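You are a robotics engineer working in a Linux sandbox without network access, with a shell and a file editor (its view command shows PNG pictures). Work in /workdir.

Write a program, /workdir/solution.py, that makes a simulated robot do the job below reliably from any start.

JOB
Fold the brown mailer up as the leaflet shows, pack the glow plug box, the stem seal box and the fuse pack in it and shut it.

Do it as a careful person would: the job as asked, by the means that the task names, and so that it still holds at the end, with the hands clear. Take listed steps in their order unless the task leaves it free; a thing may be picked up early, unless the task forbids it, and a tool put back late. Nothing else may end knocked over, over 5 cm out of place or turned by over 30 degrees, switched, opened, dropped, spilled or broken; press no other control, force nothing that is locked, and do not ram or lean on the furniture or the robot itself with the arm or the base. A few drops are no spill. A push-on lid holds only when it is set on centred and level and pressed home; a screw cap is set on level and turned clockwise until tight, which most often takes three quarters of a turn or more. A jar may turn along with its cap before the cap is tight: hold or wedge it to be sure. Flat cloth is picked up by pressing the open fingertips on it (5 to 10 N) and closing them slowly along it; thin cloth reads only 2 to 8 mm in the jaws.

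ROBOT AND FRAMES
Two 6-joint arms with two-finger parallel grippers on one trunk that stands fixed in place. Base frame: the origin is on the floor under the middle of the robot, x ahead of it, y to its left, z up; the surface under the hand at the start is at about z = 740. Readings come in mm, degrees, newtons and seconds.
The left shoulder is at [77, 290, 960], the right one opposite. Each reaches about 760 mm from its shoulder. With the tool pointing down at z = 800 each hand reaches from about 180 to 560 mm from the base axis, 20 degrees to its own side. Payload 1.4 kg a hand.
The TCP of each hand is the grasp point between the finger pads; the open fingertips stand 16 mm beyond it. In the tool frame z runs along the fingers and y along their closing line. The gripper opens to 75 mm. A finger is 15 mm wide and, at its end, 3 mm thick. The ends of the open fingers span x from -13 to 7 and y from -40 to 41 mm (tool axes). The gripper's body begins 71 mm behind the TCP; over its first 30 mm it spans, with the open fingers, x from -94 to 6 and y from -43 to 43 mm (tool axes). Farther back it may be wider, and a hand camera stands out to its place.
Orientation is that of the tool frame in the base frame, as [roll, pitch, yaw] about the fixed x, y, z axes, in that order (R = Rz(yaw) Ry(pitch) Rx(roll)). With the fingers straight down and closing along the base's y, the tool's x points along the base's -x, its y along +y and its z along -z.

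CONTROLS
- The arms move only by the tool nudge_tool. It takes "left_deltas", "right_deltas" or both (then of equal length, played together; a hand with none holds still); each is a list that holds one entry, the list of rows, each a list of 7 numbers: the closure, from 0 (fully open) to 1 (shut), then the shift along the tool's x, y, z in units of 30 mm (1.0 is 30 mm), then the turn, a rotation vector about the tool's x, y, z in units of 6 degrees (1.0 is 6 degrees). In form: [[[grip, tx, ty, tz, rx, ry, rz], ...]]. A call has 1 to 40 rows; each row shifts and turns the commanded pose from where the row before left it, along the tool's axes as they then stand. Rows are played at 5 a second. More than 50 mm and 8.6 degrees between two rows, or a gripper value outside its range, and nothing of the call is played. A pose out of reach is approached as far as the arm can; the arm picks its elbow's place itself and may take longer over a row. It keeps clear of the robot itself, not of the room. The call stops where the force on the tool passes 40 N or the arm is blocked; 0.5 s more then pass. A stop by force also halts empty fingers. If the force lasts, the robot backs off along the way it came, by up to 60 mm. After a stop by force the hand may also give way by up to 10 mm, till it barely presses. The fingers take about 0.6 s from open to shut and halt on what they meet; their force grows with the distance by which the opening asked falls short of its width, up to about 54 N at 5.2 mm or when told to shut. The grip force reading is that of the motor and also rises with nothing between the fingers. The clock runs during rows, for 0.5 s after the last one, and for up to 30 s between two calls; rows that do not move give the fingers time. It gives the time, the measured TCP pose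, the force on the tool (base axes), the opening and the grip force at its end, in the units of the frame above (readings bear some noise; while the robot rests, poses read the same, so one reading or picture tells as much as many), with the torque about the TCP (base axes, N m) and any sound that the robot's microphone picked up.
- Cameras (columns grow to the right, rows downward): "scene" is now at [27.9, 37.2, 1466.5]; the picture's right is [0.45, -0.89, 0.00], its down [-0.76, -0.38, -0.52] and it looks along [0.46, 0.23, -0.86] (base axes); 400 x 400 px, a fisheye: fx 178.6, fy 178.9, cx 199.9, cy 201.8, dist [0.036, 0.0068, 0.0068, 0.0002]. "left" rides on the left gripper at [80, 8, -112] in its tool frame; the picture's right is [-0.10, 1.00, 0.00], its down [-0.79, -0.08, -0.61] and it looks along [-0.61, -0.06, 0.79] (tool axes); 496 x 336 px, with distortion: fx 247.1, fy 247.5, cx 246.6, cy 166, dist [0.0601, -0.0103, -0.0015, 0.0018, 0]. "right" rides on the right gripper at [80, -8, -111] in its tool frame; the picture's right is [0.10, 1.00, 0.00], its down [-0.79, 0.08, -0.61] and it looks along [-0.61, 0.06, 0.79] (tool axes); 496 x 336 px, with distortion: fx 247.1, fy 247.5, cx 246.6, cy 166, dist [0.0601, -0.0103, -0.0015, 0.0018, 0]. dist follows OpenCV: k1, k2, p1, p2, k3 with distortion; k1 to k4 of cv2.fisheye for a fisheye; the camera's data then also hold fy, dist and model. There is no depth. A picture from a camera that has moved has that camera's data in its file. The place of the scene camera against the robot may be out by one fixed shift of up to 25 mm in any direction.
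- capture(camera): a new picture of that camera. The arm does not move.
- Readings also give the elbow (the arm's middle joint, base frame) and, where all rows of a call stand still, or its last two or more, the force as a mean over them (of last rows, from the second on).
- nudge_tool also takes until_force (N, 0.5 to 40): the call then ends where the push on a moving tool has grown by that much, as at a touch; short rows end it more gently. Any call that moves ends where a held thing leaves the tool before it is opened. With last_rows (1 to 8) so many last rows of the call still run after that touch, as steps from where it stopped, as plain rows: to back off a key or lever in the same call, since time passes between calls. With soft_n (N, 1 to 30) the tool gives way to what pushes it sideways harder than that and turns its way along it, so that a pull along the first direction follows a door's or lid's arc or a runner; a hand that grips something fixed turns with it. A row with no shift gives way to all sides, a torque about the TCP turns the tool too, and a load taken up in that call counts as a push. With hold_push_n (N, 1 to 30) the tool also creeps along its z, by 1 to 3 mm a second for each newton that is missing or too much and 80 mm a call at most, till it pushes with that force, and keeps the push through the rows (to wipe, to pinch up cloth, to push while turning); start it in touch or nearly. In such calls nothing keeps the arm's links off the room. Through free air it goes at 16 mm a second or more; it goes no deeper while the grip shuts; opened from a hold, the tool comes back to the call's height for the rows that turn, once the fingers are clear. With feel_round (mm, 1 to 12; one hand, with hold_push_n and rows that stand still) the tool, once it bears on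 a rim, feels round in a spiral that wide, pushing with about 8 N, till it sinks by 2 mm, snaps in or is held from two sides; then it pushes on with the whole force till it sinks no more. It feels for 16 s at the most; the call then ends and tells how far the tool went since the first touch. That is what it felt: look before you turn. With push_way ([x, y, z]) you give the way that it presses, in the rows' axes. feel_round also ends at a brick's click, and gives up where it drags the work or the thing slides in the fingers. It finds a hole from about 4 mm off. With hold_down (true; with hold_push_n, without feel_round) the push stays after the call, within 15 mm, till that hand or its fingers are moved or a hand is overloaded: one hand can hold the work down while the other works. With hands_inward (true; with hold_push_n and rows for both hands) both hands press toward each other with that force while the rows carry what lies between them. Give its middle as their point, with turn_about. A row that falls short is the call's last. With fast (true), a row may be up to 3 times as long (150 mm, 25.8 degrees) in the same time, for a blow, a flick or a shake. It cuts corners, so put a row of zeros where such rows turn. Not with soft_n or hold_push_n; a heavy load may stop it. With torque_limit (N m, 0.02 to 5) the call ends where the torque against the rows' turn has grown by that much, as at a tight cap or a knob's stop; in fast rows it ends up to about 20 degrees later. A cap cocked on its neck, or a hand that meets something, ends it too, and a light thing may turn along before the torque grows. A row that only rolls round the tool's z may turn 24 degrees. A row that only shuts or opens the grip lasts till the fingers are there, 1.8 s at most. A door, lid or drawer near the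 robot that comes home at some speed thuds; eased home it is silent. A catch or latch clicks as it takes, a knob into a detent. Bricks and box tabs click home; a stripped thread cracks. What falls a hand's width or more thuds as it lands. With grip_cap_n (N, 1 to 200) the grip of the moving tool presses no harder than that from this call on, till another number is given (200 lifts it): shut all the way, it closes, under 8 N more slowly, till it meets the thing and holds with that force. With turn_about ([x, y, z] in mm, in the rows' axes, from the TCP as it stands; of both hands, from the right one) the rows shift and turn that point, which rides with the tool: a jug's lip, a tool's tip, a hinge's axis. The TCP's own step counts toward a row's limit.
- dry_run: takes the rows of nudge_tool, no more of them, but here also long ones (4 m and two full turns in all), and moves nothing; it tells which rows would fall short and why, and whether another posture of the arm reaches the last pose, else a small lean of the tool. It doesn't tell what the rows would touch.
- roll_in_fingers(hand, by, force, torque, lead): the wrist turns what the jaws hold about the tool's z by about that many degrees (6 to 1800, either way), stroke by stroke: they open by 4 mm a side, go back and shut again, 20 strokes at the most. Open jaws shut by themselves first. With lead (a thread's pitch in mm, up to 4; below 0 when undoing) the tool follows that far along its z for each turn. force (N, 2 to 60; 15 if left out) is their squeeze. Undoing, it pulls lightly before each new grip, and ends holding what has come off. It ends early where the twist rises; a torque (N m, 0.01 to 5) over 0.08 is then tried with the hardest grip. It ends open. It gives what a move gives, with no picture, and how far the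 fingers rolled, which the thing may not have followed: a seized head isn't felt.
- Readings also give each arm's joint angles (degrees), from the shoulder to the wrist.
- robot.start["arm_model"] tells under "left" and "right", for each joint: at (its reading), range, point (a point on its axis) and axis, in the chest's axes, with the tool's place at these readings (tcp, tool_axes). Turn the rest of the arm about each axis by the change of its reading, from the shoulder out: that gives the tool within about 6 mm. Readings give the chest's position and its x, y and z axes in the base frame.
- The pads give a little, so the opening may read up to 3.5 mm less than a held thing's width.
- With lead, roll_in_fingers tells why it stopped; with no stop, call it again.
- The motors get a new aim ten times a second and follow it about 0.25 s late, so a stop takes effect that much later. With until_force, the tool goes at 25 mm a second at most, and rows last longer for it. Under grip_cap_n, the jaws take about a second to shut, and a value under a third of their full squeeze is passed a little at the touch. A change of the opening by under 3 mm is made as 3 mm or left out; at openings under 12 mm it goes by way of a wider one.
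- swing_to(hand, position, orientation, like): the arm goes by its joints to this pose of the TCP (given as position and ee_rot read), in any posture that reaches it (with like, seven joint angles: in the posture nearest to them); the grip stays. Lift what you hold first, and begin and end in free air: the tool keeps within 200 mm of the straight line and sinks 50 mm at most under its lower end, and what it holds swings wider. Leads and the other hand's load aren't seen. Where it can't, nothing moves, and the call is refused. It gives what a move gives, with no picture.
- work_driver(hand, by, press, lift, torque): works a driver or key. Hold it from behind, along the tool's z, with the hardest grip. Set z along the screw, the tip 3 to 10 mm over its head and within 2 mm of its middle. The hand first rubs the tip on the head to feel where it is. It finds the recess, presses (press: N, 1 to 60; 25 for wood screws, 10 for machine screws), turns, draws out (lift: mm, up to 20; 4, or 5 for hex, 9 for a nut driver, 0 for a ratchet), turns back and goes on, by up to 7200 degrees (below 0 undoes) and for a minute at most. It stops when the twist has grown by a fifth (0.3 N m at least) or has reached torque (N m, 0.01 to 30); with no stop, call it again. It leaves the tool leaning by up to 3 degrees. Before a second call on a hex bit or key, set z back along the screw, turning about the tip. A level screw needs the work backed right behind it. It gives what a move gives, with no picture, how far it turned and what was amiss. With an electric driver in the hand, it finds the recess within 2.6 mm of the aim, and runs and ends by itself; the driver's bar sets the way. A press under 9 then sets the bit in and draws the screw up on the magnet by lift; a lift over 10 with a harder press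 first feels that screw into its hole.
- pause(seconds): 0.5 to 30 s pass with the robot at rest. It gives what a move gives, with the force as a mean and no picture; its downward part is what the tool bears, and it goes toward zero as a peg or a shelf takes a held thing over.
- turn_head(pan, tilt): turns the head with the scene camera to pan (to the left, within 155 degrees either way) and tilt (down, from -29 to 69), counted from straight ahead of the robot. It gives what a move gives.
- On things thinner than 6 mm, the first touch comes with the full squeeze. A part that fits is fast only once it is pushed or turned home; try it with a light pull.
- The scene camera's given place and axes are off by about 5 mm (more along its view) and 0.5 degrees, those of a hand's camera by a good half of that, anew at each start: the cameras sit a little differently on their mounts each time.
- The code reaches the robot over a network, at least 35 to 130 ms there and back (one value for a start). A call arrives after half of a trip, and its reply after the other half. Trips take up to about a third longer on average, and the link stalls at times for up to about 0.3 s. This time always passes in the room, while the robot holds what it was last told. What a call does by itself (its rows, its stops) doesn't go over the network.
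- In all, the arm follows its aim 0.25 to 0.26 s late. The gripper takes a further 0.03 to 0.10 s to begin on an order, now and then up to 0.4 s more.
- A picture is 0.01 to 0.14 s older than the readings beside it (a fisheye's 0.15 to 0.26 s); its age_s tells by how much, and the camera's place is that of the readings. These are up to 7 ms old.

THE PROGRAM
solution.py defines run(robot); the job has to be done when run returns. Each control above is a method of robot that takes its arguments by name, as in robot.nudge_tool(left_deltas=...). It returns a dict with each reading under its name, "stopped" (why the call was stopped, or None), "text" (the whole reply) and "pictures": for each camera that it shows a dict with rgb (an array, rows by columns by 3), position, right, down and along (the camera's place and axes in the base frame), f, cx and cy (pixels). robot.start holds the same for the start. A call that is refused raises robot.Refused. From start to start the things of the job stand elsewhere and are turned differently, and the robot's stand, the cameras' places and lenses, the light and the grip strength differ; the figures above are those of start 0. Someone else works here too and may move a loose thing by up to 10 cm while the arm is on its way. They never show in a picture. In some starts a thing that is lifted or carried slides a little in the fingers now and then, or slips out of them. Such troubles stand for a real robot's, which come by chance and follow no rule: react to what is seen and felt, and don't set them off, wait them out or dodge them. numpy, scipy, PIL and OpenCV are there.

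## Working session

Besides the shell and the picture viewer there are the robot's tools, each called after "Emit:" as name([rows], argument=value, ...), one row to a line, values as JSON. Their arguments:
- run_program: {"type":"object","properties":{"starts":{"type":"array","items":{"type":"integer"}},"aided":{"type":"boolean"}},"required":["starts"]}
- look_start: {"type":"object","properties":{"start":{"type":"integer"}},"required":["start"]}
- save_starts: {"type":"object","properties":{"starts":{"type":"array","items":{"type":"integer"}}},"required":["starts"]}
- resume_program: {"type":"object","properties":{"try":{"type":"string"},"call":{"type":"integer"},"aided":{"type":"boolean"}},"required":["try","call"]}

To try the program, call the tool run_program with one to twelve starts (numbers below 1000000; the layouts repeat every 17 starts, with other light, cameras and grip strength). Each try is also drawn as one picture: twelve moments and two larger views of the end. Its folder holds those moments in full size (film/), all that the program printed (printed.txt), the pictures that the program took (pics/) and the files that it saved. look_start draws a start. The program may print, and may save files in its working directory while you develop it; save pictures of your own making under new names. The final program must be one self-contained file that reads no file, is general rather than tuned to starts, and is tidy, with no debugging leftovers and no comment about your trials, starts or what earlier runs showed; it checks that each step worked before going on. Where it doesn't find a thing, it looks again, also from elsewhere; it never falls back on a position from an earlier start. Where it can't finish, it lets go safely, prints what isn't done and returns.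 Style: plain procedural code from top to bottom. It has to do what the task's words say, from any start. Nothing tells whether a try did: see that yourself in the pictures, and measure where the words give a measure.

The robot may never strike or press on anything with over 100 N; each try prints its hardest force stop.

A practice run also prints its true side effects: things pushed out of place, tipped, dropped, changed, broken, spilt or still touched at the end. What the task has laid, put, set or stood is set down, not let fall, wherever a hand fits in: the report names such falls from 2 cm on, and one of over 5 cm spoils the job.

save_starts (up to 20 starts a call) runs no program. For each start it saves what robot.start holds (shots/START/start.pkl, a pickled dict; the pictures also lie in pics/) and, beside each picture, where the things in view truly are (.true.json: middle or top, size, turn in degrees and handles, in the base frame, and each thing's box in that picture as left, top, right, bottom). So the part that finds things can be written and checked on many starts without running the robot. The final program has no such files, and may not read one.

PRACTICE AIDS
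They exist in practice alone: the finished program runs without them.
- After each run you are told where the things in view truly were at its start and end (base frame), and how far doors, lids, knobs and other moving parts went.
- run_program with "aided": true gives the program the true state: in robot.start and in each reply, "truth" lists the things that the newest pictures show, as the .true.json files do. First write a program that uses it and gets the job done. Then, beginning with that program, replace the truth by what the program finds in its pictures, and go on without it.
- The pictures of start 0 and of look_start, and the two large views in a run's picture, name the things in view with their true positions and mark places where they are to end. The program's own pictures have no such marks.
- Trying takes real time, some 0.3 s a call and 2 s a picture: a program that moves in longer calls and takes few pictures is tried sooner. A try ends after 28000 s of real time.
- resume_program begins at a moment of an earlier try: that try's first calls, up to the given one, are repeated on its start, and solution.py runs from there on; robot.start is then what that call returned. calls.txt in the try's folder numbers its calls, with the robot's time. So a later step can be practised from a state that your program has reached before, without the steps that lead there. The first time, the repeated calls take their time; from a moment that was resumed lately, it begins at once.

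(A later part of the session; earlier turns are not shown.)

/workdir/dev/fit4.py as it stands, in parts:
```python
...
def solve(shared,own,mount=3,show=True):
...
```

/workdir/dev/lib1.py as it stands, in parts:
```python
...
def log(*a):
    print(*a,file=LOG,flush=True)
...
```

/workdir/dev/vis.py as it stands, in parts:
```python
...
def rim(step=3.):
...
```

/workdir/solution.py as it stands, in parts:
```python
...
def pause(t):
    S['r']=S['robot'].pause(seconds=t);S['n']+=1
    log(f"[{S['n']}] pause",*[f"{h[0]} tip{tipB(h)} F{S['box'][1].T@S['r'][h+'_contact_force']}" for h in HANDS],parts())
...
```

View /workdir/tmp/a.png

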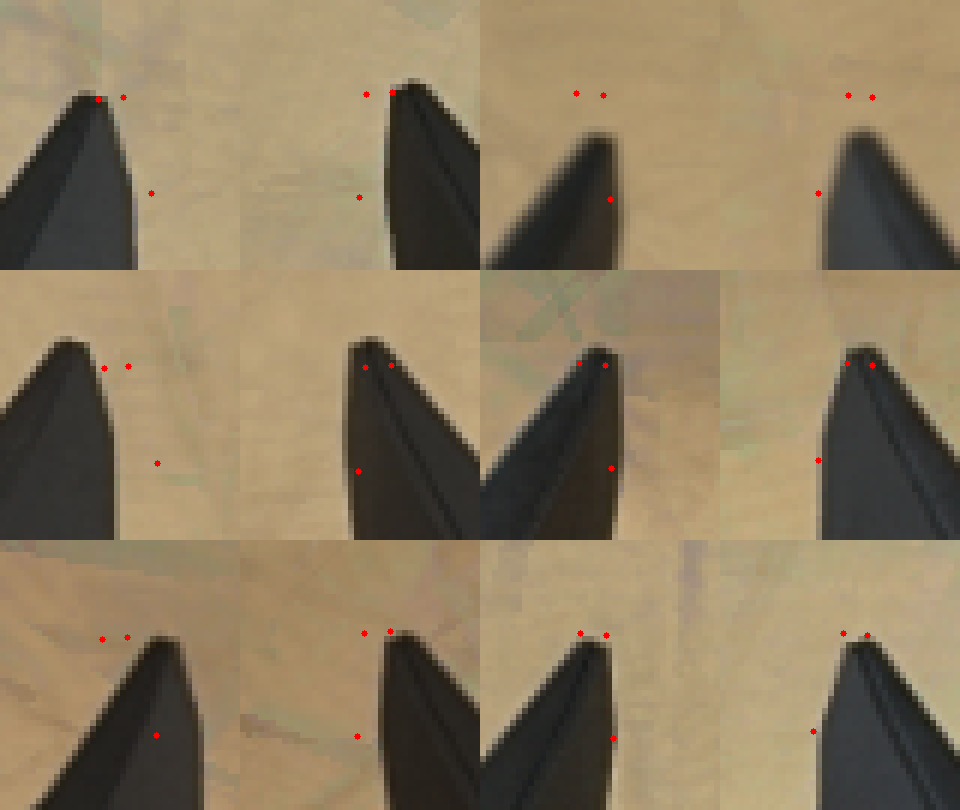

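```bash
cd /workdir
mkdir -p src && cat > src/10_base.py <<'E'
"""Fold a roll-end mailer, pack three small cartons into it and shut it.

Lengths are in mm, angles in degrees, forces in newtons. The box frame has its origin on the
table under the middle of the mailer's bottom, X to the right, Y toward the lid and Z up.
A side is +1 (right) or -1 (left); it names a hand as well as a half of the mailer.
"""
import cv2
import numpy as np
from scipy.spatial import cKDTree

TABLE = 740.0
HANDS = {-1: "left", 1: "right"}
X, Y, Z = np.eye(3)
TIP = 16.0 * Z
JOINTS = [0, 1, 3, 4, 5, 6]
STIFFNESS = np.array([380.0, 400.0, 400.0, 15.0, 14.0, 10.0])
SAG = np.array([0.0, 0.3, 0.3, 1.6, 0.3, 0.0])
EASY_POSTURE = np.array([10.0, 20.0, 90.0, 50.0, 90.0, 0.0])

# What is known so far: readings, commands, the calibration, the mailer's place and its folds.
now = {}


class GiveUp(Exception):
    """A step cannot be finished."""


# ---------------------------------------------------------------- geometry

def vec(*values):
    return np.array(values, float)


def unit(v):
    return np.asarray(v, float) / np.linalg.norm(v)


def sin(degrees):
    return np.sin(np.radians(degrees))


def cos(degrees):
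    return np.cos(np.radians(degrees))


def rot(turn):
    """Rotation matrix of a rotation vector in degrees."""
    return cv2.Rodrigues(np.radians(np.asarray(turn, float)))[0]


def turn_of(matrix):
    """Rotation vector of a rotation matrix, in degrees."""
    return np.degrees(cv2.Rodrigues(np.ascontiguousarray(matrix))[0].ravel())


def aim(pointing, slant):
    """Tool axes from where the fingers point and where their slanted side faces."""
    z = unit(pointing)
    y = unit(np.cross(slant, z))
    return np.column_stack([np.cross(y, z), y, z])


def box_frame():
    x, y, yaw = now["box"]
    return vec(x, y, TABLE), rot(yaw * Z)


def to_box(point):
    origin, axes = box_frame()
    return (point - origin) @ axes


# ---------------------------------------------------------------- the arms

def arm_chain(side, angles):
    """TCP, tool axes, joint axes and joint points of an arm at these joint angles."""
    model = now["arm_model"][HANDS[side]]
    turned, shift, axes, points = np.eye(3), now["chest"], [], []
    for angle, j in zip(angles, JOINTS):
        axis, point = unit(model["axis"][j]), vec(*model["point"][j])
        axes.append(turned @ axis)
        points.append(turned @ point + shift)
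        step = rot(axis * (angle - model["at"][j]))
        shift, turned = turned @ (point - step @ point) + shift, turned @ step
    tool = turned @ np.array(model["tool_axes"]).T
    return turned @ model["tcp"] + shift, tool, np.array(axes), np.array(points)


def arm_angles(side, place, tool, angles=EASY_POSTURE):
    """Joint angles that bring the TCP to a pose."""
    for _ in range(60):
        tcp, axes_now, axes, points = arm_chain(side, angles)
        miss = np.r_[place - tcp, 200 * np.radians(turn_of(tool @ axes_now.T))]
        if np.linalg.norm(miss) < 0.5:
            break
        slope = np.vstack([np.cross(axes, tcp - points).T, 200 * axes.T])
        step = np.linalg.solve(slope.T @ slope + 25 * np.eye(6), slope.T @ miss)
        angles = angles + np.degrees(step) * min(1, 0.4 / np.abs(step).max())
    return angles


def arm_errors(side, calibration):
    """An arm's share of the calibration: joint offsets, joint gains, camera mount."""
    return calibration[9 + 9 * side:27 + 9 * side].reshape(3, 6)


def arm_shift(side, angles, calibration):
    """The rigid motion (turn, shift) from where the hand is read to where it truly is."""
    offsets, gains, _ = arm_errors(side, calibration)
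    tcp, tool, axes, points = arm_chain(side, angles)
    lever = np.cross(axes, points - tcp - tool @ vec(-20, 0, -110))[:, 2] / 300
    errors = offsets + gains * (angles - EASY_POSTURE) / 60 + SAG * lever
    turned, shift = np.eye(3), np.zeros(3)
    for axis, point, error in zip(axes, points, errors):
        step = rot(axis * error)
        shift, turned = turned @ (point - step @ point) + shift, turned @ step
    return turned, shift


def read_pose(side, reading):
    """TCP, tool axes and joint angles as a reading gives them."""
    hand = HANDS[side]
    roll, pitch, yaw = reading[hand + "_ee_rot"]
    tool = rot(yaw * Z) @ rot(pitch * Y) @ rot(roll * X)
    return vec(*reading[hand + "_position"]), tool, vec(*reading[hand + "_joint angles"])[JOINTS]


def tip_of(side, offset=(0, 0, 0)):
    """Where the middle of the fingertips (or a point beside it) now is, in the box frame."""
    tcp, tool, angles = read_pose(side, now["reading"])
    turned, shift = arm_shift(side, angles, now["calibration"])
    return to_box(turned @ (tcp + tool @ (TIP + offset)) + shift)


def opening_of(side):
    return now["reading"][HANDS[side] + "_opening"]


def command_for(side, tip, tool, push, angles):
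    """The command that truly brings the fingertips to a pose and lets them push with a force."""
    wanted = tip - tool @ TIP
    place, axes_read = wanted, tool
    for _ in range(2):
        angles = arm_angles(side, place, axes_read, angles)
        turned, shift = arm_shift(side, angles, now["calibration"])
        place, axes_read = (wanted - shift) @ turned, turned.T @ tool
    _, _, axes, points = arm_chain(side, angles)
    give = np.cross(axes, tip - points) @ push / 1000 / STIFFNESS
    return place + give @ np.cross(axes, place - points), rot(np.degrees(give @ axes)) @ axes_read, angles


def take_stock(side):
    """Go on from where a hand is, as at the start or after a call that ended early."""
    tcp, tool, angles = read_pose(side, now["reading"])
    turned, shift = arm_shift(side, angles, now["calibration"])
    opening = now["goal"][side][2] if side in now["goal"] else opening_of(side)
    now["command"][side] = tcp, tool, angles
    now["goal"][side] = turned @ (tcp + tool @ TIP) + shift, turned @ tool, opening, np.zeros(3)


def pose(tip, tool, opening, push=(0, 0, 0)):
    """A waypoint from fingertip place, tool axes, opening and push, all in the box frame."""
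    origin, axes = box_frame()
    return origin + axes @ vec(*tip), axes @ tool, opening, axes @ vec(*push)


def shifted(side, by, opening=None):
    """The hand's last waypoint, shifted along the box's axes and without a push."""
    tip, tool, last_opening, _ = now["goal"][side]
    return tip + box_frame()[1] @ vec(*by), tool, last_opening if opening is None else opening, np.zeros(3)


def between(a, b, share):
    tool = a[1] @ rot(share * turn_of(a[1].T @ b[1]))
    return a[0] + share * (b[0] - a[0]), tool, b[2], a[3] + share * (b[3] - a[3])


def move(paths, step=30.0, turn=7.0, rest=0, **options):
    """Play waypoints for one hand or both, in step with each other. Tells whether all was played."""
    paths = {side: [now["goal"][side]] + (path if isinstance(path, list) else [path])
             for side, path in paths.items()}
    goals = {side: [] for side in paths}
    for leg in range(1, max(map(len, paths.values()))):
        ends = {side: (path[min(leg, len(path)) - 1], path[min(leg, len(path) - 1)]) for side, path in paths.items()}
        count = max(max(np.linalg.norm(b[0] - a[0]) / step, np.linalg.norm(turn_of(a[1].T @ b[1])) / turn,
                        np.linalg.norm(b[3] - a[3]) / 6, 1) for a, b in ends.values())
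        count = int(np.ceil(count - 1e-6))
        for side, (a, b) in ends.items():
            goals[side] += [between(a, b, (i + 1) / count) for i in range(count)]
    rows = {side: [] for side in paths}
    while goals[side]:
        batch = {side: goals[side].pop(0) for side in paths}
        starts = {side: now["command"][side] for side in paths}
        for side, (tip, tool, opening, push) in batch.items():
            now["command"][side] = command_for(side, tip, tool, push, starts[side][2])
            now["goal"][side] = batch[side]
        spans = {side: (now["command"][side][0] - start[0], turn_of(start[1].T @ now["command"][side][1]))
                 for side, start in starts.items()}
        parts = int(max(max(np.linalg.norm(s) / 48, np.linalg.norm(t) / 8.4) for s, t in spans.values())) + 1
        for side, (shift, turning) in spans.items():
            grip = float(np.clip(1 - batch[side][2] / 75, 0, 1))
            for part in range(parts):
                axes = starts[side][1] @ rot(turning * part / parts)
                rows[side].append([grip, *(shift @ axes / parts / 30).tolist(), *(turning / parts / 6).tolist()])
    for side in paths:
        rows[side] += [[rows[side][-1][0]] + [0.0] * 6] * rest
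    for first in range(0, len(rows[side]), 40):
        deltas = {HANDS[side] + "_deltas": [rows[side][first:first + 40]] for side in paths}
        now["reading"] = now["robot"].nudge_tool(**deltas, **options)
        if now["reading"]["stopped"] or "short by" in now["reading"]["text"]:
            report(paths, True)  #dev
            for side in HANDS if now["reading"]["stopped"] else paths:
                take_stock(side)
            return False
    report(paths)  #dev
    return True


def wait(seconds):
    now["reading"] = now["robot"].pause(seconds=seconds)
E
cat > src/20_vision.py <<'E'


# ---------------------------------------------------------------- the mailer's shape

def mirrored(half):
    return half + [(-x, y) for x, y in half[::-1]]


def arc(x, y, radius, first, last):
    return [(x + radius * cos(a), y + radius * sin(a)) for a in np.linspace(first, last, 5)]


def blank_panels():
    """For each panel: its parent, its direction from the crease, the crease's place, its outline."""
    ear = [(99.8, 64), (152, 64), (157, 68), (157, 116), (133, 130), (99.8, 132)]
    wing = [(92, 137), (100, 138), (110, 141.5), (120, 147.5), (130, 155.5), (140, 166), (150, 179),
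            (155.5, 188), (155.5, 225), (92, 248)]
    inner = [(183, 58.6), (253, 56), (253, 44), (256, 42), (256, 22), (253, 20)]
    panels = {
        "bottom": (None, Y, 0, mirrored([(103, -61.5), (103, 61.5)])),
        "front": ("bottom", -Y, 61.5, mirrored(arc(0, -134.5, 11, 80, 0) + [(100, -134.5), (100, -61.5)])),
        "back": ("bottom", Y, 61.5, mirrored([(100, 61.5), (100, 134.5)])),
        "lid": ("back", Y, 134.5, mirrored([(92, 134.5), (92, 254)])),
        "tuck": ("lid", Y, 254, mirrored([(88, 254)] + arc(76, 308, 12, 0, 90))),
    }
    for side in HANDS:
        for name, parent, crease, outline in [
            ("front ear", "front", 99.8, [(x, -y) for x, y in ear]),
            ("back ear", "back", 99.8, ear),
            ("wing", "lid", 92, wing),
            ("outer", "bottom", 103, [(103, -63), (176.3, -63), (176.3, 63), (103, 63)]),
            ("top", ("outer", side), 176.3, [(176.3, -58.8), (183, -58.8), (183, 58.8), (176.3, 58.8)]),
            ("inner", ("top", side), 183, inner + [(x, -y) for x, y in inner[::-1]]),
        ]:
            panels[name, side] = parent, side * X, crease, [(side * x, y) for x, y in outline]
    return panels


def rim_points():
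    """Points all round every panel: the panel's number, the point, and the direction along the rim."""
    found = []
    for number, (_, _, _, outline) in enumerate(PANELS.values()):
        corners = np.array(outline, float)
        following = np.roll(corners, -1, 0)
        sense = np.sign(np.sum(corners[:, 0] * following[:, 1] - corners[:, 1] * following[:, 0]))
        for a, b in zip(corners, following):
            count = max(1, round(np.linalg.norm(b - a) / 3))
            found += [[number, *(a + (b - a) * (i + 0.5) / count), 0, *(sense * unit(b - a)), 0] for i in range(count)]
    found = np.array(found)
    return found[:, 0].astype(int), found[:, 1:4], found[:, 4:]


PANELS = blank_panels()
RIM_PANEL, RIM_POINT, RIM_ALONG = rim_points()


def panel_frames(folds, box=(0, 0, 0), height=0.0):
    """Turn and shift that take each panel from the flat blank to its folded place."""
    frames = {"bottom": (rot(box[2] * Z), vec(box[0], box[1], height))}
    for name, (parent, outward, crease, _) in PANELS.items():
        if parent:
            hinge = outward * crease + 1.5 * Z
            fold = rot(np.cross(outward, Z) * folds.get(name, 0))
            turned, shift = frames[parent]
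            frames[name] = turned @ fold, shift + turned @ (hinge - fold @ hinge)
    return frames


def on_panel(name, point, folds):
    """Where a point of the flat blank lies in the box frame when the mailer is folded so."""
    turned, shift = panel_frames(folds)[name]
    return turned @ vec(*point) + shift


def on_panels(frames, numbers, points):
    turns, shifts = (np.array([frames[name][i] for name in PANELS]) for i in (0, 1))
    return np.einsum("nij,nj->ni", turns[numbers], points) + shifts[numbers]


# ---------------------------------------------------------------- cameras

def project(picture, camera, points):
    seen = (points - camera[0]) @ camera[1]
    k = picture["dist"]
    if picture["model"] == "fisheye":
        radius = np.hypot(seen[..., 0], seen[..., 1]) + 1e-9
        angle = np.arctan2(radius, seen[..., 2])
        scale = angle * np.polyval([k[3], k[2], k[1], k[0], 1], angle ** 2) / radius
        x, y = seen[..., 0] * scale, seen[..., 1] * scale
    else:
        a, b = (np.clip(seen[..., i] / np.maximum(seen[..., 2], 1e-3), -1.6, 1.6) for i in (0, 1))
        square = a * a + b * b
        scale = np.polyval([k[4], k[1], k[0], 1], square)
        x = a * scale + 2 * k[2] * a * b + k[3] * (square + 2 * a * a)
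        y = b * scale + k[2] * (square + 2 * b * b) + 2 * k[3] * a * b
    return np.stack([picture["f"] * x + picture["cx"], picture["fy"] * y + picture["cy"]], -1)


def given_camera(picture):
    u, _, v = np.linalg.svd(np.column_stack([picture["right"], picture["down"], picture["along"]]))
    return vec(*picture["position"]), u @ v


def mounted_camera(view, calibration):
    """A hand camera's pose relative to the hand as it is read, with its mount corrected."""
    place, axes = view["camera"]
    mount = arm_errors(view["side"], calibration)[2]
    return place + view["tool"] @ mount[:3], rot(view["tool"] @ mount[3:]) @ axes


def true_camera(view, calibration):
    if not view["side"]:
        place, axes = view["camera"]
        return place + calibration[36:39], rot(calibration[39:42]) @ axes
    place, axes = mounted_camera(view, calibration)
    turned, shift = arm_shift(view["side"], view["angles"], calibration)
    return turned @ place + shift, turned @ axes


def take_view(side):
    """A picture from a hand's camera or, with side 0, from the head's."""
    name = HANDS.get(side, "scene")
    reply = now["robot"].capture(camera=name)
    picture = reply["pictures"][name]
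    view = {"side": side, "picture": picture, "camera": given_camera(picture), "edges": card_edges(picture)}
    if side:
        view["tcp"], view["tool"], view["angles"] = read_pose(side, now["reading"])
    keep_view(view, reply)  #dev
    return view


def colours(picture):
    """Warmth (red over blue), purpleness (red and blue over green) and brightness of each pixel."""
    red, green, blue = cv2.split(cv2.GaussianBlur(picture["rgb"].astype(np.float32), (0, 0), 0.6) + 2)
    light = red + green + blue
    return (red - blue) / light, (red + blue - 2 * green) / light, light


def sample(image, pixels):
    height, width = image.shape[:2]
    columns, rows = np.clip(np.round(pixels).astype(int), 0, [width - 1, height - 1]).T
    return image[rows, columns]


def card_edges(picture):
    """Pixels and outward normals along the border between brown card and the bare table."""
    nothing = np.zeros((0, 2)), np.zeros((0, 2))
    warm, purple, light = colours(picture)
    brown = (warm > 0.09) & (warm < 0.26) & (np.abs(purple + 0.02) < 0.06) & (light > 200)
    solid = cv2.erode(brown.astype(np.uint8), np.ones((5, 5)))
    if solid.sum() < 50:
        return nothing
    card = [np.median(channel[solid > 0]) for channel in (warm, purple, light)]
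    grey = (cv2.dilate(solid, np.ones((25, 25))) > 0) & (warm < card[0] - 0.09) & (light > 0.5 * card[2])
    if grey.sum() < 50:
        return nothing
    table = [np.median(channel[grey]) for channel in (warm, purple)]
    share = (warm - table[0]) / (card[0] - table[0])
    is_card = (np.abs(share - 1) < 0.4) & (np.abs(purple - card[1]) < 0.05) & (light > 0.3 * card[2])
    is_table = (np.abs(share) < 0.35) & (np.abs(purple - table[1]) < 0.04) & (np.abs(light / card[2] - 0.95) < 0.5)
    fine = cv2.resize(np.clip(share, 0, 1), None, fx=4, fy=4, interpolation=cv2.INTER_LINEAR) > 0.5
    lines = [(line[:, 0] + 0.5) / 4 - 0.5
             for line in cv2.findContours(fine.astype(np.uint8), cv2.RETR_LIST, cv2.CHAIN_APPROX_NONE)[0]
             if len(line) > 60]
    pixels = np.vstack([line[::6] for line in lines])
    along = np.vstack([(np.roll(line, -8, 0) - np.roll(line, 8, 0))[::6] for line in lines])
    normals = np.c_[-along[:, 1], along[:, 0]] / (np.linalg.norm(along, axis=1)[:, None] + 1e-9)
    good = (pixels > 3).all(1) & (pixels < vec(*light.shape[::-1]) - 4).all(1)
    good &= sample(is_card, pixels - 4 * normals)
    good &= sample(is_table, pixels + 2.5 * normals) & sample(is_table, pixels + 4 * normals)
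    return pixels[good] + normals[good] / 8, normals[good]


def silhouette(picture, camera, frames):
    """The rim points that stand out against the background: panel, flat point, pixel, normal."""
    height, width = picture["rgb"].shape[:2]
    under, over = (on_panels(frames, RIM_PANEL, RIM_POINT + level * Z) for level in (0, 3))
    low, high = project(picture, camera, under), project(picture, camera, over)
    covered = np.zeros((2 * height, 2 * width), np.uint8)
    for number in range(len(PANELS)):
        for face in (low, high):
            cv2.fillPoly(covered, [np.int32((face[RIM_PANEL == number] * 2 + 0.5) * 16)], 1, shift=4)
    along = project(picture, camera, on_panels(frames, RIM_PANEL, RIM_POINT + RIM_ALONG)) - low
    along *= (np.sign(np.sum((over - under) * (camera[0] - under), 1)) / (np.linalg.norm(along, axis=1) + 1e-9))[:, None]
    normals = np.c_[-along[:, 1], along[:, 0]]
    upper = np.sum((high - low) * normals, 1)[:, None] > 0
    points, pixels = RIM_POINT + 3 * Z * upper, np.where(upper, high, low)
    seen = (under - camera[0]) @ camera[1]
    good = (seen[:, 2] > 0.55 * np.linalg.norm(seen, axis=1)) & (pixels > -30).all(1)
    good &= (pixels < [width + 30, height + 30]).all(1)
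    for gap in (1.5, 3):
        good &= sample(covered, (pixels + gap * normals) * 2 + 0.5) == 0
    return RIM_PANEL[good], points[good], pixels[good], normals[good]


def fit_outline(views, state, guess, spread, reaches, also=None):
    """Fit unknowns so that the mailer's outline lies on the edges in the views.

    state(unknowns) gives the panels' frames and a camera pose for each view. Returns the unknowns,
    their covariance and the number of edge points that agree in the end.
    """
    values, prior, scale = guess, np.linalg.inv(spread), np.sqrt(np.diag(spread)) / 100
    for reach in reaches:
        frames, cameras = state(values)
        nudged = [state(values + step) for step in np.diag(scale)]
        weight, pull, agreeing = prior.copy(), prior @ (guess - values), 0
        for number, view in enumerate(views):
            picture, (edges, edge_normals) = view["picture"], view["edges"]
            panels, points, pixels, normals = silhouette(picture, cameras[number], frames)
            if len(pixels) < 5 or len(edges) < 5:
                continue
            far, nearest = cKDTree(np.c_[pixels, reach * normals]).query(np.c_[edges, reach * edge_normals])
            misses = np.sum((edges - pixels[nearest]) * normals[nearest], 1)
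            trust = (far < 1.5 * reach + 3) * np.clip(1 - (misses / reach) ** 2, 0, 1) ** 2 / (4 + reach ** 2)
            slopes = np.array([np.sum((project(picture, c[number], on_panels(f, panels, points)) - pixels) * normals, 1)
                               for f, c in nudged])[:, nearest] / scale[:, None]
            weight += (slopes * trust) @ slopes.T
            pull += slopes @ (trust * misses)
            agreeing += np.sum((trust > 0) & (np.abs(misses) < 1.5))
        if also:
            misses = also(values)
            slopes = np.array([misses - also(values + step) for step in np.diag(scale)]) / scale[:, None]
            weight += slopes @ slopes.T
            pull += slopes @ misses
        values = values + np.linalg.solve(weight, pull)
    return values, np.linalg.inv(weight), agreeing


def fingertip_pixels(views):
    """Where the two open fingertips end in a hand's pictures; None if they don't stand out."""
    light = np.median([view["picture"]["rgb"].sum(-1) for view in views], 0).astype(np.float32)
    found = []
    for column, row in np.int32(project(views[0]["picture"], views[0]["camera"], fingertip_points(views[0]))):
        patch = cv2.resize(light[row - 20:row + 25, column - 22:column + 22], None, fx=4, fy=4)
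        dark, bright = np.percentile(patch[-40:], 10), np.median(patch[:20])
        _, labels, stats, _ = cv2.connectedComponentsWithStats(np.uint8(patch < (dark + bright) / 2))
        if bright < 1.3 * dark or len(stats) < 2:
            return None
        rows, columns = np.nonzero(labels == 1 + np.argmax(stats[1:, cv2.CC_STAT_AREA]))
        found.append(vec(columns[rows < rows.min() + 6].mean() + 0.5, rows.min()) / 4 + [column - 22.5, row - 20.5])
    return np.array(found)


def fingertip_points(view):
    return view["tcp"] + np.array([[5, -38.8, 16], [5, 38.8, 16]]) @ view["tool"].T


def calibrate(views):
    """Refine the arms' and cameras' errors, and the blank's place, from views of the flat blank."""
    tips = []
    for side in HANDS:
        own = [view for view in views if view["side"] == side]
        pixels = fingertip_pixels(own)
        if pixels is not None:
            tips.append((own[0], pixels))

    def fingertip_misses(values):
        return np.ravel([pixels - project(view["picture"], mounted_camera(view, values), fingertip_points(view))
                         for view, pixels in tips]) / 0.4

    def state(values):
        return panel_frames({}, values[42:], TABLE), [true_camera(view, values) for view in views]

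    spread = np.diag(vec(*np.zeros(42), 15, 15, 3) ** 2)
    spread[:42, :42] = now["doubt"]
    values, spread, agreeing = fit_outline(views, state, np.r_[now["calibration"], now["box"]], spread,
                                           (45, 35, 25, 18, 12, 8, 5, 4, 3), fingertip_misses)
    now["calibration"], now["box"], now["doubt"] = values[:42], values[42:], spread[:42, :42]
    note("calibrated", agreeing, sum(len(v["edges"][0]) for v in views), len(tips), fingertip_misses(values), values)  #dev
    return agreeing / max(1, sum(len(view["edges"][0]) for view in views))


ARM_DOUBT = [3] * 6 + [0.5] * 6 + [3] * 3 + [0.4] * 3
FIRST_DOUBT = np.diag(vec(*ARM_DOUBT, *ARM_DOUBT, 8, 8, 8, 0.7, 0.7, 0.7) ** 2)
E
cat > src/devhead.py <<'E'
import pickle as _pk, glob as _gl, sys as _sys
np.set_printoptions(precision=1, suppress=True, linewidth=220)
DEV = {"log": None, "views": [], "marks": {}, "truth": {}}
SHORT = {"front wall": "F", "back wall": "B", "lid": "lid", "tuck flap": "tuck"}
for _s in ("left", "right"):
    for _k, _v in {"front ear": "fe", "back ear": "be", "outer wall": "o", "wall top": "t", "inner wall": "i", "lid wing": "w"}.items():
        SHORT[_s + " " + _k] = _s[0].upper() + _v
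def note(*a):
    if DEV["log"] is None: DEV["log"] = open("log.txt", "w")
    print(*a, file=DEV["log"], flush=True)
def truth(name, r=None):
    return next((t for t in (r or now["reading"]).get("truth", []) if t["name"] == name), None)
def parts(r=None):
    r = r or now["reading"]; m = truth("brown mailer", r); s = ""
    if m: s = f"box({m['centre'][0]:.0f},{m['centre'][1]:.0f},{m['yaw']:.0f}" + (f" z{m['centre'][2]-741:.0f} t{m['tilt']}" if m["tilt"] or m["centre"][2] > 742 else "") + ") "
    return s + " ".join(f"{SHORT[t['name'][13:]]}={t['now']:.0f}" for t in sorted(r.get("truth", []), key=lambda t: t["name"]) if "now" in t and abs(t["now"]) > 1.5)
def report(paths, bad=False):
    r = now["reading"]; s = f"{r['t']:.0f} {_sys._getframe(2).f_code.co_name[:12]} "
    for side in paths:
        h = HANDS[side]
        s += f"{h[0]}{tip_of(side).round()} e{(tip_of(side) - to_box(now['goal'][side][0])).round()} F{-(r[h + '_contact_force'] @ box_frame()[1]).round()} o{r[h + '_opening']:.0f} "
    extra = [l for l in r["text"].split("\n") if not l.startswith(("t:", "left_", "right_", "chest", "head", "left joints", "right joints"))]
    note(s, "|", parts(), *extra)
def keep_view(view, reply):
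    DEV["views"].append(dict(view, truth=reply.get("truth"), now={k: _pk.loads(_pk.dumps(v)) for k, v in now.items() if k not in ("robot", "reading")}))
    _pk.dump(DEV["views"][-1], open(f"view{len(DEV['views']) - 1:03d}.pkl", "wb"))
def _key(r): return (r["t"], *r["left_position"], *r["right_position"])
def mark(name):
    wait(0.5)
    DEV["marks"][_key(now["reading"])] = _pk.dumps({k: v for k, v in now.items() if k not in ("robot", "reading")})
    _pk.dump(DEV["marks"], open("marks.pkl", "wb"))
    note("=== MARK", name, "t", now["reading"]["t"], parts())
def resumed(robot):
    if robot.start["t"] == 0: return False
    for f in sorted(_gl.glob("/workdir/runs/*/marks.pkl")):
        d = _pk.load(open(f, "rb")).get(_key(robot.start))
        if d: now.update(_pk.loads(d))
    now["robot"], now["reading"] = robot, robot.start
    return True
E
cat > dev/build.py <<'E'
"""build.py [final] < extra code : concatenates src/ into solution.py"""
import sys,glob,re
final=len(sys.argv)>1 and sys.argv[1]=='final'
src=[open(f).read() for f in sorted(glob.glob('/workdir/src/[0-9]*.py'))]
if final: text=''.join(l for l in ''.join(src).splitlines(True) if not l.rstrip().endswith('#dev'))
else: text=''.join(src)+'\n'+open('/workdir/src/devhead.py').read()+sys.stdin.read()
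compile(text,'solution.py','exec')
open('/workdir/solution.py','w').write(text)
E
cat > dev/S.py <<'E'
"""offline access to the sources"""
import glob,pickle
for _f in sorted(glob.glob('/workdir/src/[0-9]*.py'))+['/workdir/src/devhead.py']: exec(compile(open(_f).read(),_f,'exec'))
def note(*a): print(*a)
_S0=pickle.load(open('/workdir/shots/0/start.pkl','rb'))
now.update(arm_model=_S0['arm_model'],chest=vec(0,0,960),calibration=np.zeros(42),doubt=FIRST_DOUBT,box=vec(410,0,-90),goal={},command={},folds={})
E
cat > dev/t.py <<'E'
from S import *
import time
for run in ('024_start8','024_start2','024_start11'):
    R=pickle.load(open(f'../runs/{run}/rec.pkl','rb'));m=R[0]['truth'][0]
    V=[]
    for r in R:
        side={'left':-1,'right':1,'scene':0}[r['cam']];v=dict(side=side,picture=r['pic'],camera=given_camera(r['pic']),edges=card_edges(r['pic']))
        if side:
            v['tcp'],v['tool'],v['angles']=read_pose(side,r['r'])
            if r['r'][r['cam']+'_opening']<70: continue
        V.append(v)
    now.update(calibration=np.zeros(42),doubt=FIRST_DOUBT,box=vec(*m['centre'][:2],m['yaw'])+[5,-5,1]);t=time.time()
    calibrate(V);print(time.time()-t,m['centre'],m['yaw'])
E
cd dev && python3 t.py
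```

```text
calibrated 8320 10339 2 [-2.7 -0.2  3.7 -2.1 -0.7  1.2  2.3 -0.7] [   3.3   -0.8    0.5   -2.6    3.2   -6.     0.1   -0.    -0.4   -0.1   -0.2   -0.3   -3.5   -1.     4.5   -0.1    0.1   -0.1   -2.2   -0.8    1.1    1.1   -0.8    0.2    0.3   -0.7   -0.6   -0.7   -0.1   -0.3    3.2
    0.1   -1.     0.3    0.5    0.1    7.3   -6.3    0.4   -0.4   -0.7   -1.1  376.6   30.  -105. ]
3.2890453338623047 [378.0, 36.0, 741.0] -103.0
calibrated 8164 10454 2 [-2.7 -0.4  3.8 -1.7 -1.8  0.3  1.4  0.7] [ -0.9  -0.7   1.6   2.2  -0.6  -0.9  -0.   -0.3  -0.3  -0.   -0.1  -0.2  -3.8   1.    2.   -0.3  -0.1  -0.6   1.8  -0.3   0.3   1.1   1.7  -3.2  -0.1  -0.4  -0.7  -0.6  -0.5  -0.2  -0.1  -0.2  -4.1   0.1   0.1   0.2
 -14.5  -0.4   2.7  -0.2   0.7   0.7 380.9  67.  -82.3]
3.28845477104187 [395.0, 63.0, 741.0] -83.0
calibrated 7738 10265 2 [-1.8 -0.3  2.4 -0.5 -2.9 -0.5  1.2  0.2] [   2.8   -0.7    0.    -2.1    3.    -2.    -0.7    0.6    0.2   -0.    -0.6   -0.1    4.    -4.4   -5.4   -0.3   -0.1   -0.2   -1.9   -0.8    1.     1.    -1.    -0.2    0.     0.1    0.    -0.1   -0.4    0.1    1.1
    2.1    0.3    0.7   -0.2    0.7   -6.2   -9.5    3.1   -0.9    0.1   -1.1  439.3  -49.5 -112.1]
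3.2749319076538086 [442.0, -40.0, 741.0] -110.0
```

```bash
cd /workdir/dev && cat > t.py <<'E'
import S
from S import *
np.set_printoptions(precision=2)
for run in ('024_start8','024_start2','024_start11'):
  R=pickle.load(open(f'../runs/{run}/rec.pkl','rb'));m=R[0]['truth'][0]
  for side in (-1,1):
    out=[]
    for big in (1,0):
        V=[];o=[]
        for r in R:
            if r['cam']!=HANDS[side] or (r['r'][r['cam']+'_opening']>70)!=big: continue
            v=dict(side=side,picture=r['pic'],camera=given_camera(r['pic']));v['tcp'],v['tool'],v['angles']=read_pose(side,r['r']);V.append(v);o.append(r['r'][r['cam']+'_opening'])
        o=np.median(o)/2+1.3
        S.fingertip_points=lambda view:view["tcp"] + np.array([[5, -o, 16], [5, o, 16]]) @ view["tool"].T
        px=fingertip_pixels(V);pr=project(V[0]['picture'],V[0]['camera'],S.fingertip_points(V[0]))
        out+=[round(o,1),(px-pr).ravel(),round((px[1,0]-px[0,0])/(pr[1,0]-pr[0,0]),3)]
    print(run,side,*out,V[0]['picture']['f'],(V[0]['camera'][0]-V[0]['tcp'])@V[0]['tool'])
E
python3 t.py; cat > t.py <<'E'
from S import *
np.set_printoptions(precision=2)
A=[]
for s in range(17):
    st=pickle.load(open(f'../shots/{s}/start.pkl','rb'));o=[]
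    for side in (-1,1):
        p=st['pictures'][HANDS[side]];v=dict(side=side,picture=p,camera=given_camera(p));v['tcp'],v['tool'],v['angles']=read_pose(side,st)
        px=fingertip_pixels([v]);pr=project(p,v['camera'],fingertip_points(v))
        if px is not None: o+=[(px-pr).mean(0),round((px[1,0]-px[0,0])/(pr[1,0]-pr[0,0]),3),round(p['f'],1)];A.append([*(px-pr).mean(0),o[-2]])
    print(s,*o)
print(np.median(A,0),np.std(A,0))
E
python3 t.py
```

```text
024_start8 -1 38.7 [-3.17 -0.65  4.98 -1.82] 1.063 16.4 [-0.09 -0.67  3.36 -1.05] 1.063 247.1 [  80.24    8.2  -112.58]
024_start8 1 38.8 [1.64 6.81 0.23 5.92] 0.989 16.4 [1.93 5.43 1.83 5.15] 0.998 247.1 [  79.27   -6.75 -112.18]
024_start2 -1 38.8 [-7.74 -4.5  -1.59 -4.59] 1.047 16.4 [-6.1  -4.25 -2.64 -4.47] 1.063 247.1 [  79.99    7.87 -112.61]
024_start2 1 38.7 [ 1.5  -2.72  0.38 -3.01] 0.991 16.4 [ 0.61 -2.76  0.64 -2.89] 1.001 247.1 [  80.49   -8.94 -112.09]
024_start11 -1 38.7 [ 7.81 -0.23  4.63  0.12] 0.975 16.2 [ 5.87 -0.54  5.33 -0.4 ] 0.99 247.1 [  80.07    7.66 -112.49]
024_start11 1 38.7 [-0.58  1.02  1.32  0.72] 1.015 16.4 [-0.15  2.32  1.15  2.37] 1.024 247.1 [  78.71   -8.81 -112.35]
0 [0.56 2.98] 0.993 247.1 [-3.93  2.85] 1.003 247.1
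1 [1.84 6.43] 1.006 247.1 [ 5.84 -2.01] 1.033 247.1
2 [-4.55 -4.05] 1.048 247.1 [ 0.96 -1.79] 0.99 247.1
3 [ 5.02 -2.68] 1.013 247.1 [ 1.02 -0.31] 1.047 247.1
4 [0.44 3.03] 1.027 247.1 [-2.79  1.17] 1.051 247.1
5 [ 2.3 -0.1] 1.006 247.1 [-2.34 -6.87] 1.034 247.1
6 [ 1.33 -7.92] 1.042 247.1 [-2.69 -0.15] 1.021 247.1
7 [ 0.54 -2.56] 1.029 247.1 [-8.44 -7.85] 1.18 247.1
8 [ 0.96 -0.19] 1.06 247.1 [2.57 4.24] 0.998 247.1
9 [1.45 1.34] 1.052 247.1 [2.3  4.58] 1.009 247.1
10 [-6.2   3.68] 1.013 247.1 [ 1.23 -3.33] 1.029 247.1
11 [ 6.01 -0.72] 0.976 247.1 [1.64 1.92] 1.015 247.1
12 [-1.16 -4.77] 1.085 247.1 [-0.23 -0.22] 1.071 247.1
13 [ 3.14 -0.24] 1.046 247.1 [ 3.86 -4.03] 1.058 247.1
14 [0.44 0.46] 1.024 247.1 [4.19 1.4 ] 1.055 247.1
15 [-1.24  5.55] 1.017 247.1 [-5.69  1.35] 0.999 247.1
16 [-1.39 -3.84] 1.027 247.1 [ 5.08 -4.12] 1.052 247.1
[ 0.96 -0.2   1.03] [3.41 3.62 0.04]
```

```bash
cd /workdir/dev && sed -i 's/np.array(\[\[5, -38.8, 16\], \[5, 38.8, 16\]\])/np.array([[6.8, -39, 13], [6.8, 39, 13]])/' ../src/20_vision.py && cat > t.py <<'E'
import S
from S import *
import time
def project2(picture,camera,points,P=S.project):
    uv=P(picture,camera,points)
    if len(camera)>2: c=vec(picture['cx'],picture['cy']);uv=c+(uv-c)*(1+camera[2]/100)
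    return uv
S.project=project2
for run in ('024_start8','024_start2','024_start11'):
    R=pickle.load(open(f'../runs/{run}/rec.pkl','rb'));m=R[0]['truth'][0]
    V=[]
    for r in R:
        side={'left':-1,'right':1,'scene':0}[r['cam']];v=dict(side=side,picture=r['pic'],camera=given_camera(r['pic']),edges=card_edges(r['pic']))
        if side:
            v['tcp'],v['tool'],v['angles']=read_pose(side,r['r'])
            v['open']=r['r'][r['cam']+'_opening']>70
        V.append(v)
    now.update(calibration=np.zeros(42),doubt=FIRST_DOUBT,box=vec(*m['centre'][:2],m['yaw'])+[5,-5,1]);t=time.time()
    tips=[]
    for side in HANDS:
        own=[v for v in V if v['side']==side and v['open']];tips.append((own[0],fingertip_pixels(own)))
    for sf,sb in ((1e-3,1e-3),(2,1e-3),(1e-3,4),(2,4)):
        fm=lambda x:np.ravel([px-project2(v['picture'],(*mounted_camera(v,x),x[46+v['side']]),fingertip_points(v)) for v,px in tips])/0.4
        def state(x):
            C=[true_camera(v,x) for v in V]
            return panel_frames({},x[42:45],TABLE),[(c[0]+abs(v['side'])*x[48:54].reshape(2,3)[int(v['side']>0)],c[1],x[46+v['side']]) for v,c in zip(V,C)]
        sp=np.diag(vec(*np.zeros(42),15,15,3,sf,sf,sf,*[sb]*6)**2);sp[:42,:42]=FIRST_DOUBT
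        x,Cv,ag=fit_outline(V,state,np.r_[np.zeros(42),now['box'],np.zeros(9)],sp,(45,30,18,12,8,5,4,3,3),fm)
        print(run,sf,sb,ag,fm(x),x[42:],x[12:15],x[30:33])
E
python3 t.py
```

```text
024_start8 0.001 0.001 15543 [-0.7 -0.5  1.  -1.3  1.9  2.6 -0.9 -0.1] [ 378.3   30.  -104.9   -0.     0.    -0.    -0.    -0.     0.     0.     0.    -0. ] [-2.1 -0.8  2.8] [ 4.6  0.2 -2.2]
024_start8 2 0.001 15591 [-0.6 -0.4  0.9 -1.2  2.3  2.8 -1.2 -0. ] [ 378.2   29.7 -105.    -0.     0.6   -0.4   -0.    -0.     0.     0.     0.    -0. ] [-2.2 -0.8  2.8] [ 4.   0.3 -1.5]
024_start8 0.001 4 16012 [-1.2 -0.5  1.7 -1.7  1.5  2.3 -0.8  0.1] [ 375.2   34.4 -104.3   -0.     0.    -0.    -3.7   -3.1    1.5    2.4    4.2   -2.9] [-1.8 -0.8  2.4] [ 4.7  0.2 -2.4]
024_start8 2 4 16021 [-0.9 -0.5  1.3 -1.5  1.9  2.5 -1.   0.1] [ 375.1   34.4 -104.3   -0.3    0.4   -0.5   -3.5   -3.2    2.1    2.6    4.3   -2.4] [-2.3 -0.8  2.9] [ 4.1  0.3 -1.7]
024_start2 0.001 0.001 15591 [-0.4  0.4  1.1  0.1  0.4  0.9 -1.9  1.2] [380.7  68.4 -82.2  -0.   -0.   -0.    0.   -0.    0.   -0.    0.   -0. ] [-2.9  1.7  0.2] [ 0.6  0.3 -5.8]
024_start2 2 0.001 15606 [-0.3  0.5  1.   0.2  0.5  1.  -2.   1.3] [380.6  68.4 -82.2  -0.1  -1.4  -0.1   0.   -0.    0.   -0.    0.   -0. ] [-3.1  1.7  0.4] [ 0.3  0.3 -5.6]
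024_start2 0.001 4 15835 [-0.5  0.3  1.3 -0.2  0.3  0.7 -1.9  1.2] [382.5  65.8 -82.6  -0.   -0.   -0.    4.6  -2.1   2.2   0.1   1.9  -1.3] [-2.8  1.8  0.2] [ 0.6  0.3 -5.8]
024_start2 2 4 15859 [-0.2  0.4  0.9  0.1  0.5  0.9 -2.   1.2] [381.7  66.  -82.6  -0.5  -1.4  -0.3   4.2  -2.3   3.3  -0.4   2.   -0.9] [-3.5  1.7  0.9] [ 0.2  0.3 -5.4]
024_start11 0.001 0.001 15441 [ 0.5  0.3 -0.5  1.3  1.2  1.1 -1.8  0.2] [ 439.6  -45.6 -111.6    0.    -0.    -0.    -0.    -0.     0.     0.     0.    -0. ] [ 4.8 -4.4 -6.9] [ 1.4  1.5 -0.7]
024_start11 2 0.001 15447 [ 0.6  0.3 -0.5  1.3  1.6  1.4 -2.2  0.3] [ 439.5  -46.  -111.6    0.    -0.9   -0.5   -0.    -0.     0.     0.     0.    -0. ] [ 4.8 -4.4 -7. ] [0.7 1.6 0.1]
024_start11 0.001 4 15466 [ 0.2 -0.1 -0.5  1.1  1.   1.3 -2.   0.6] [ 440.6  -42.3 -111.2   -0.    -0.    -0.    -1.3    0.3    2.     3.2    1.5   -3.7] [ 5.  -4.4 -7. ] [ 1.3  1.6 -0.8]
024_start11 2 4 15457 [ 0.4 -0.  -0.6  1.2  1.4  1.5 -2.3  0.7] [ 440.1  -42.3 -111.2   -0.2   -0.9   -0.5   -1.6    0.1    2.5    2.8    1.7   -3.1] [ 4.7 -4.4 -6.7] [ 0.7  1.6 -0.1]
```

```bash
cd /workdir && python3 - <<'E'
s=open('src/10_base.py').read()
s=s.replace('''    """An arm's share of the calibration: joint offsets, joint gains, camera mount."""
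    return calibration[9 + 9 * side:27 + 9 * side].reshape(3, 6)''','''    """An arm's share of the calibration: joint offsets, joint gains, camera mount, shoulder shift."""
    return np.split(calibration[:21] if side < 0 else calibration[21:42], [6, 12, 18])''')
s=s.replace("offsets, gains, _ = arm_errors","offsets, gains, _, shift = arm_errors")
s=s.replace("    turned, shift = np.eye(3), np.zeros(3)\n    for axis, point, error","    turned = np.eye(3)\n    for axis, point, error")
open('src/10_base.py','w').write(s)
s=open('src/20_vision.py').read()
s=s.replace("calibration[36:39], rot(calibration[39:42])","calibration[42:45], rot(calibration[45:48])")
s=s.replace("values[42:], TABLE","values[48:], TABLE").replace("np.zeros(42), 15","np.zeros(48), 15").replace("spread[:42, :42]","spread[:48, :48]").replace("values[:42], values[42:]","values[:48], values[48:]")
s=s.replace("[3] * 3 + [0.4] * 3","[3] * 3 + [0.4] * 3 + [3] * 3").replace("fingertip_misses(values), values)  #dev","fingertip_misses(values), values[48:])  #dev")
s+='''

def table_map(view, height=3.0, cell=4.0):
    """The head camera's colours laid out on the table: grid of places, and colours at each."""
    places = np.stack(np.meshgrid(np.arange(0, 950, cell), np.arange(-700, 700, cell), [TABLE + height],
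                                  indexing="ij"), -1)[:, :, 0]
    pixels = project(view["picture"], true_camera(view, now["calibration"]), places).astype(np.float32)
    return places, [cv2.remap(channel, pixels[..., 0], pixels[..., 1], cv2.INTER_LINEAR)
                    for channel in colours(view["picture"])]


def find_blank(view):
    """The flat blank's place and turn, from the largest brown patch on the table."""
    places, (warm, purple, light) = table_map(view)
    brown = (warm > 0.08) & (warm < 0.26) & (np.abs(purple + 0.02) < 0.06) & (light > 200)
    brown = cv2.morphologyEx(np.uint8(brown), cv2.MORPH_OPEN, np.ones((7, 7)))
    best = (0, None)
    for yaw in range(-180, 180, 3):
        shape = np.zeros((171, 171), np.float32)
        for _, _, _, outline in PANELS.values():
            cv2.fillPoly(shape, [np.int32(np.round(np.array(outline) @ rot(yaw * Z)[:2, :2].T / 4 + 85))[:, ::-1]], 1)
        overlap = cv2.filter2D(np.float32(brown), -1, shape, borderType=cv2.BORDER_CONSTANT) / shape.sum()
        if overlap.max() > best[0]:
            best = overlap.max(), vec(*places.reshape(-1, 3)[overlap.argmax(), :2], yaw)
    return best[1] if best[0] > 0.75 else None


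def measure(views, doubts, slack=(15, 15, 5), reaches=(25, 18, 12, 8, 5, 4, 3)):
    """Update the mailer's place, and the folds named in doubts, from views. Tells how well they fit."""
    names = list(doubts)
    cameras = [true_camera(view, now["calibration"]) for view in views]

    def state(values):
        return panel_frames({**now["folds"], **dict(zip(names, values[3:]))}, values[:3], TABLE), cameras

    guess = np.r_[now["box"], [now["folds"].get(name, 0) for name in names]]
    values, spread, agreeing = fit_outline(views, state, guess, np.diag(vec(*slack, *doubts.values()) ** 2), reaches)
    now["box"] = values[:3]
    now["folds"].update(zip(names, values[3:]))
    note("measured", now["box"], {(k if isinstance(k, str) else k[0] + "-+"[k[1] > 0]): round(v) for k, v in zip(names, values[3:])}, agreeing, "of", sum(len(view["edges"][0]) for view in views))  #dev
    return agreeing / max(1, sum(len(view["edges"][0]) for view in views))
'''
open('src/20_vision.py','w').write(s)
s=open('dev/S.py').read().replace('zeros(42)','zeros(48)');open('dev/S.py','w').write(s)
E
cat > src/30_steps.py <<'E'


# ---------------------------------------------------------------- getting ready

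WORKPLACE = vec(410, -15, -90)


def in_room(tip, tool, opening):
    """A waypoint given in the robot's base frame."""
    return vec(*tip), tool, opening, np.zeros(3)


def parked(side):
    return in_room((230, 480 * side * -1, 960), aim(-Z, (1, -0.6 * side, 0)), 75)


def begin(robot):
    now.update(robot=robot, reading=robot.start, arm_model=robot.start["arm_model"],
               chest=vec(*robot.start["chest position"]), calibration=np.zeros(48), doubt=FIRST_DOUBT,
               box=WORKPLACE.copy(), folds={}, goal={}, command={})
    for side in HANDS:
        take_stock(side)
    now["reading"] = robot.turn_head(pan=0, tilt=60)
    move({side: parked(side) for side in HANDS}, step=45, rest=2)
    view = take_view(0)
    now["box"] = find_blank(view)
    measure([view], {})


def survey():
    """Look at the flat blank with each hand in many postures and calibrate on it."""
    views = [take_view(0)]
    for side in HANDS:
        for tip, pointing, slant in [
            ((330, 220, 120), (0, 0, -1), (1, -0.8, 0)),
            ((480, 190, 80), (0, 0, -1), (0, -1, 0)),
            ((540, 150, 130), (0.4, -0.6, -0.6), (-0.3, -1, 0)),
            ((430, 170, 100), (0, -0.7, -0.7), (1, 0, 0)),
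            ((330, 130, 100), (0.3, -0.7, -0.6), (1, 0.3, 0)),
            ((300, 100, 70), (0, 0, -1), (1, 0, 0)),
            ((350, 20, 90), (0, -0.2, -1), (0.3, -1, 0)),
            ((430, 20, 70), (0.4, -0.1, -1), (1, 0, 0)),
        ]:
            flip = vec(1, -side, 1)
            move({side: in_room(flip * tip + TABLE * Z, aim(flip * pointing, flip * slant), 75)}, step=40, rest=2)
            views.append(take_view(side))
        move({side: parked(side)}, step=45)
    return calibrate(views)


def drag_stroke(target):
    """Press a fingertip of each hand on the blank and slide it to another place and turn."""
    first = now["box"].copy()
    half_turn = rot((target[2] - first[2]) / 2 * Z)
    across = (half_turn.T @ -Y) @ box_frame()[1]
    spots = {side: vec(0, 0, 3) + side * 120 * across for side in HANDS}
    tools = {side: aim((0.1, 0.15 * side, -1), X) for side in HANDS}

    def pressed(side, box, height, push):
        return vec(box[0], box[1], TABLE + height) + rot(box[2] * Z) @ spots[side], tools[side], 0, vec(*push)

    move({side: [pressed(side, first, 60, (0, 0, 0)), pressed(side, first, 10, (0, 0, 0))] for side in HANDS}, step=40)
    move({side: pressed(side, first, 0, (0, 0, -10)) for side in HANDS}, step=4, rest=1)
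    stations = np.linspace(first, target, 6)
    paths = {side: [] for side in HANDS}
    for side in HANDS:
        for a, b in zip(stations, stations[1:]):
            way = unit(pressed(side, b, 0, Z)[0] - pressed(side, a, 0, Z)[0])
            paths[side].append(pressed(side, b, 0, 4.5 * way - 10 * Z))
    move(paths, step=10, rest=1)
    move({side: [pressed(side, target, 0, (0, 0, -3)), pressed(side, target, 60, (0, 0, 0)), parked(side)]
          for side in HANDS}, step=40, rest=2)
    now["box"] = target.copy()
    measure([take_view(0)], {}, (25, 25, 10))
E
cat > dev/t.py <<'E'
from S import *
LIM=np.array([[-148,173],[-88,118],[2,175],[-88,88],[2,178],[-118,118.]])
for tip, pointing, slant in [((230,480,220),-Z,(1,0.6,0)),
            ((330, 220, 120), (0, 0, -1), (1, -0.8, 0)),
            ((480, 190, 80), (0, 0, -1), (0, -1, 0)),
            ((540, 150, 130), (0.4, -0.6, -0.6), (-0.3, -1, 0)),
            ((430, 170, 100), (0, -0.7, -0.7), (1, 0, 0)),
            ((330, 130, 100), (0.3, -0.7, -0.6), (1, 0.3, 0)),
            ((300, 100, 70), (0, 0, -1), (1, 0, 0)),
            ((350, 20, 90), (0, -0.2, -1), (0.3, -1, 0)),
            ((430, 20, 70), (0.4, -0.1, -1), (1, 0, 0))]:
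    T=aim(pointing,slant);p=vec(*tip)+TABLE*Z-T@TIP;q=arm_angles(-1,p,T)
    print(q,np.minimum(q-LIM[:,0],LIM[:,1]-q).min().round(),p+T@[88,0,-118],T@[-.61,0,.79])
E
cd dev; python3 t.py; python3 -c "
import pickle;print(pickle.load(open('../shots/0/start.pkl','rb')).keys())"
```

```text
[-44.3   3.9 101.4  74.6  90.  -13.3] 13.0 [ 154.5  434.7 1094. ] [ 0.5  0.3 -0.8]
[ 19.4  15.5 111.2  53.3  90.  -19.2] 35.0 [261.3 275.  994. ] [ 0.5 -0.4 -0.8]
[ 20.1  44.6  75.6  59.8  90.  -69.9] 28.0 [480. 278. 954.] [ 0.  -0.6 -0.8]
[  9.9  23.9 114.1   2.4  56.2 -96. ] 22.0 [533.  300.8 924.1] [-0.  -1.  -0.3]
[ 0.1 40.3 91.5 48.1 45.   0.2] 40.0 [342.  264.8 934.8] [ 0.6 -0.6 -0.6]
[  5.1   9.9 146.8  -7.8  46.2  37. ] 28.0 [206.3 195.7 918.1] [ 0.8 -0.4 -0.5]
[ 35.1  25.2 110.2  44.6  90.   35.1] 43.0 [212. 100. 944.] [ 0.6  0.  -0.8]
[ 43.3  34.5  89.5  48.2  81.8 -29.1] 40.0 [324.3 128.8 944.9] [ 0.2 -0.7 -0.7]
[37.3 36.6 92.5 30.1 98.7 36.8] 58.0 [298.7  29.2 901.5] [ 0.9 -0.1 -0.5]
dict_keys(['stopped', 'text', 't', 'left_position', 'left_ee_rot', 'left_contact_force', 'left_moment', 'left_opening', 'left_gripper_force', 'left_joint angles', 'left_elbow', 'right_position', 'right_ee_rot', 'right_contact_force', 'right_moment', 'right_opening', 'right_gripper_force', 'right_joint angles', 'right_elbow', 'chest position', 'chest axes', 'head pan, tilt', 'pictures', 'arm_model'])
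```

```bash
cd /workdir && cat > dev/last.sh <<'E'
#!/bin/bash
# last.sh [n] : logs of the last run (all its starts)
n=$(ls -d /workdir/runs/*/ | sort -V | tail -1 | xargs basename | cut -d_ -f1)
for d in /workdir/runs/${1:-$n}_*/; do
echo "## $(basename $d)"
cat ${d}log.txt | sed -E -e 's/\.0\b//g; s/\. / /g; s/\.\]/]/g; s/  */ /g; s/\[ /[/g; s/ \]/]/g; s/-0\b/0/g; s/np.float64//g; s/the force on the tool changed by as much as was asked; the commanded pose now lies on the row.s line, as far along as the tool got/TOUCH/'
tail -5 ${d}printed.txt
done
E
python3 dev/build.py <<'E'
def run(robot):
    begin(robot)
    drag_stroke(WORKPLACE)
    survey()
    mark('ready')
E
```

```text
(no output)
```

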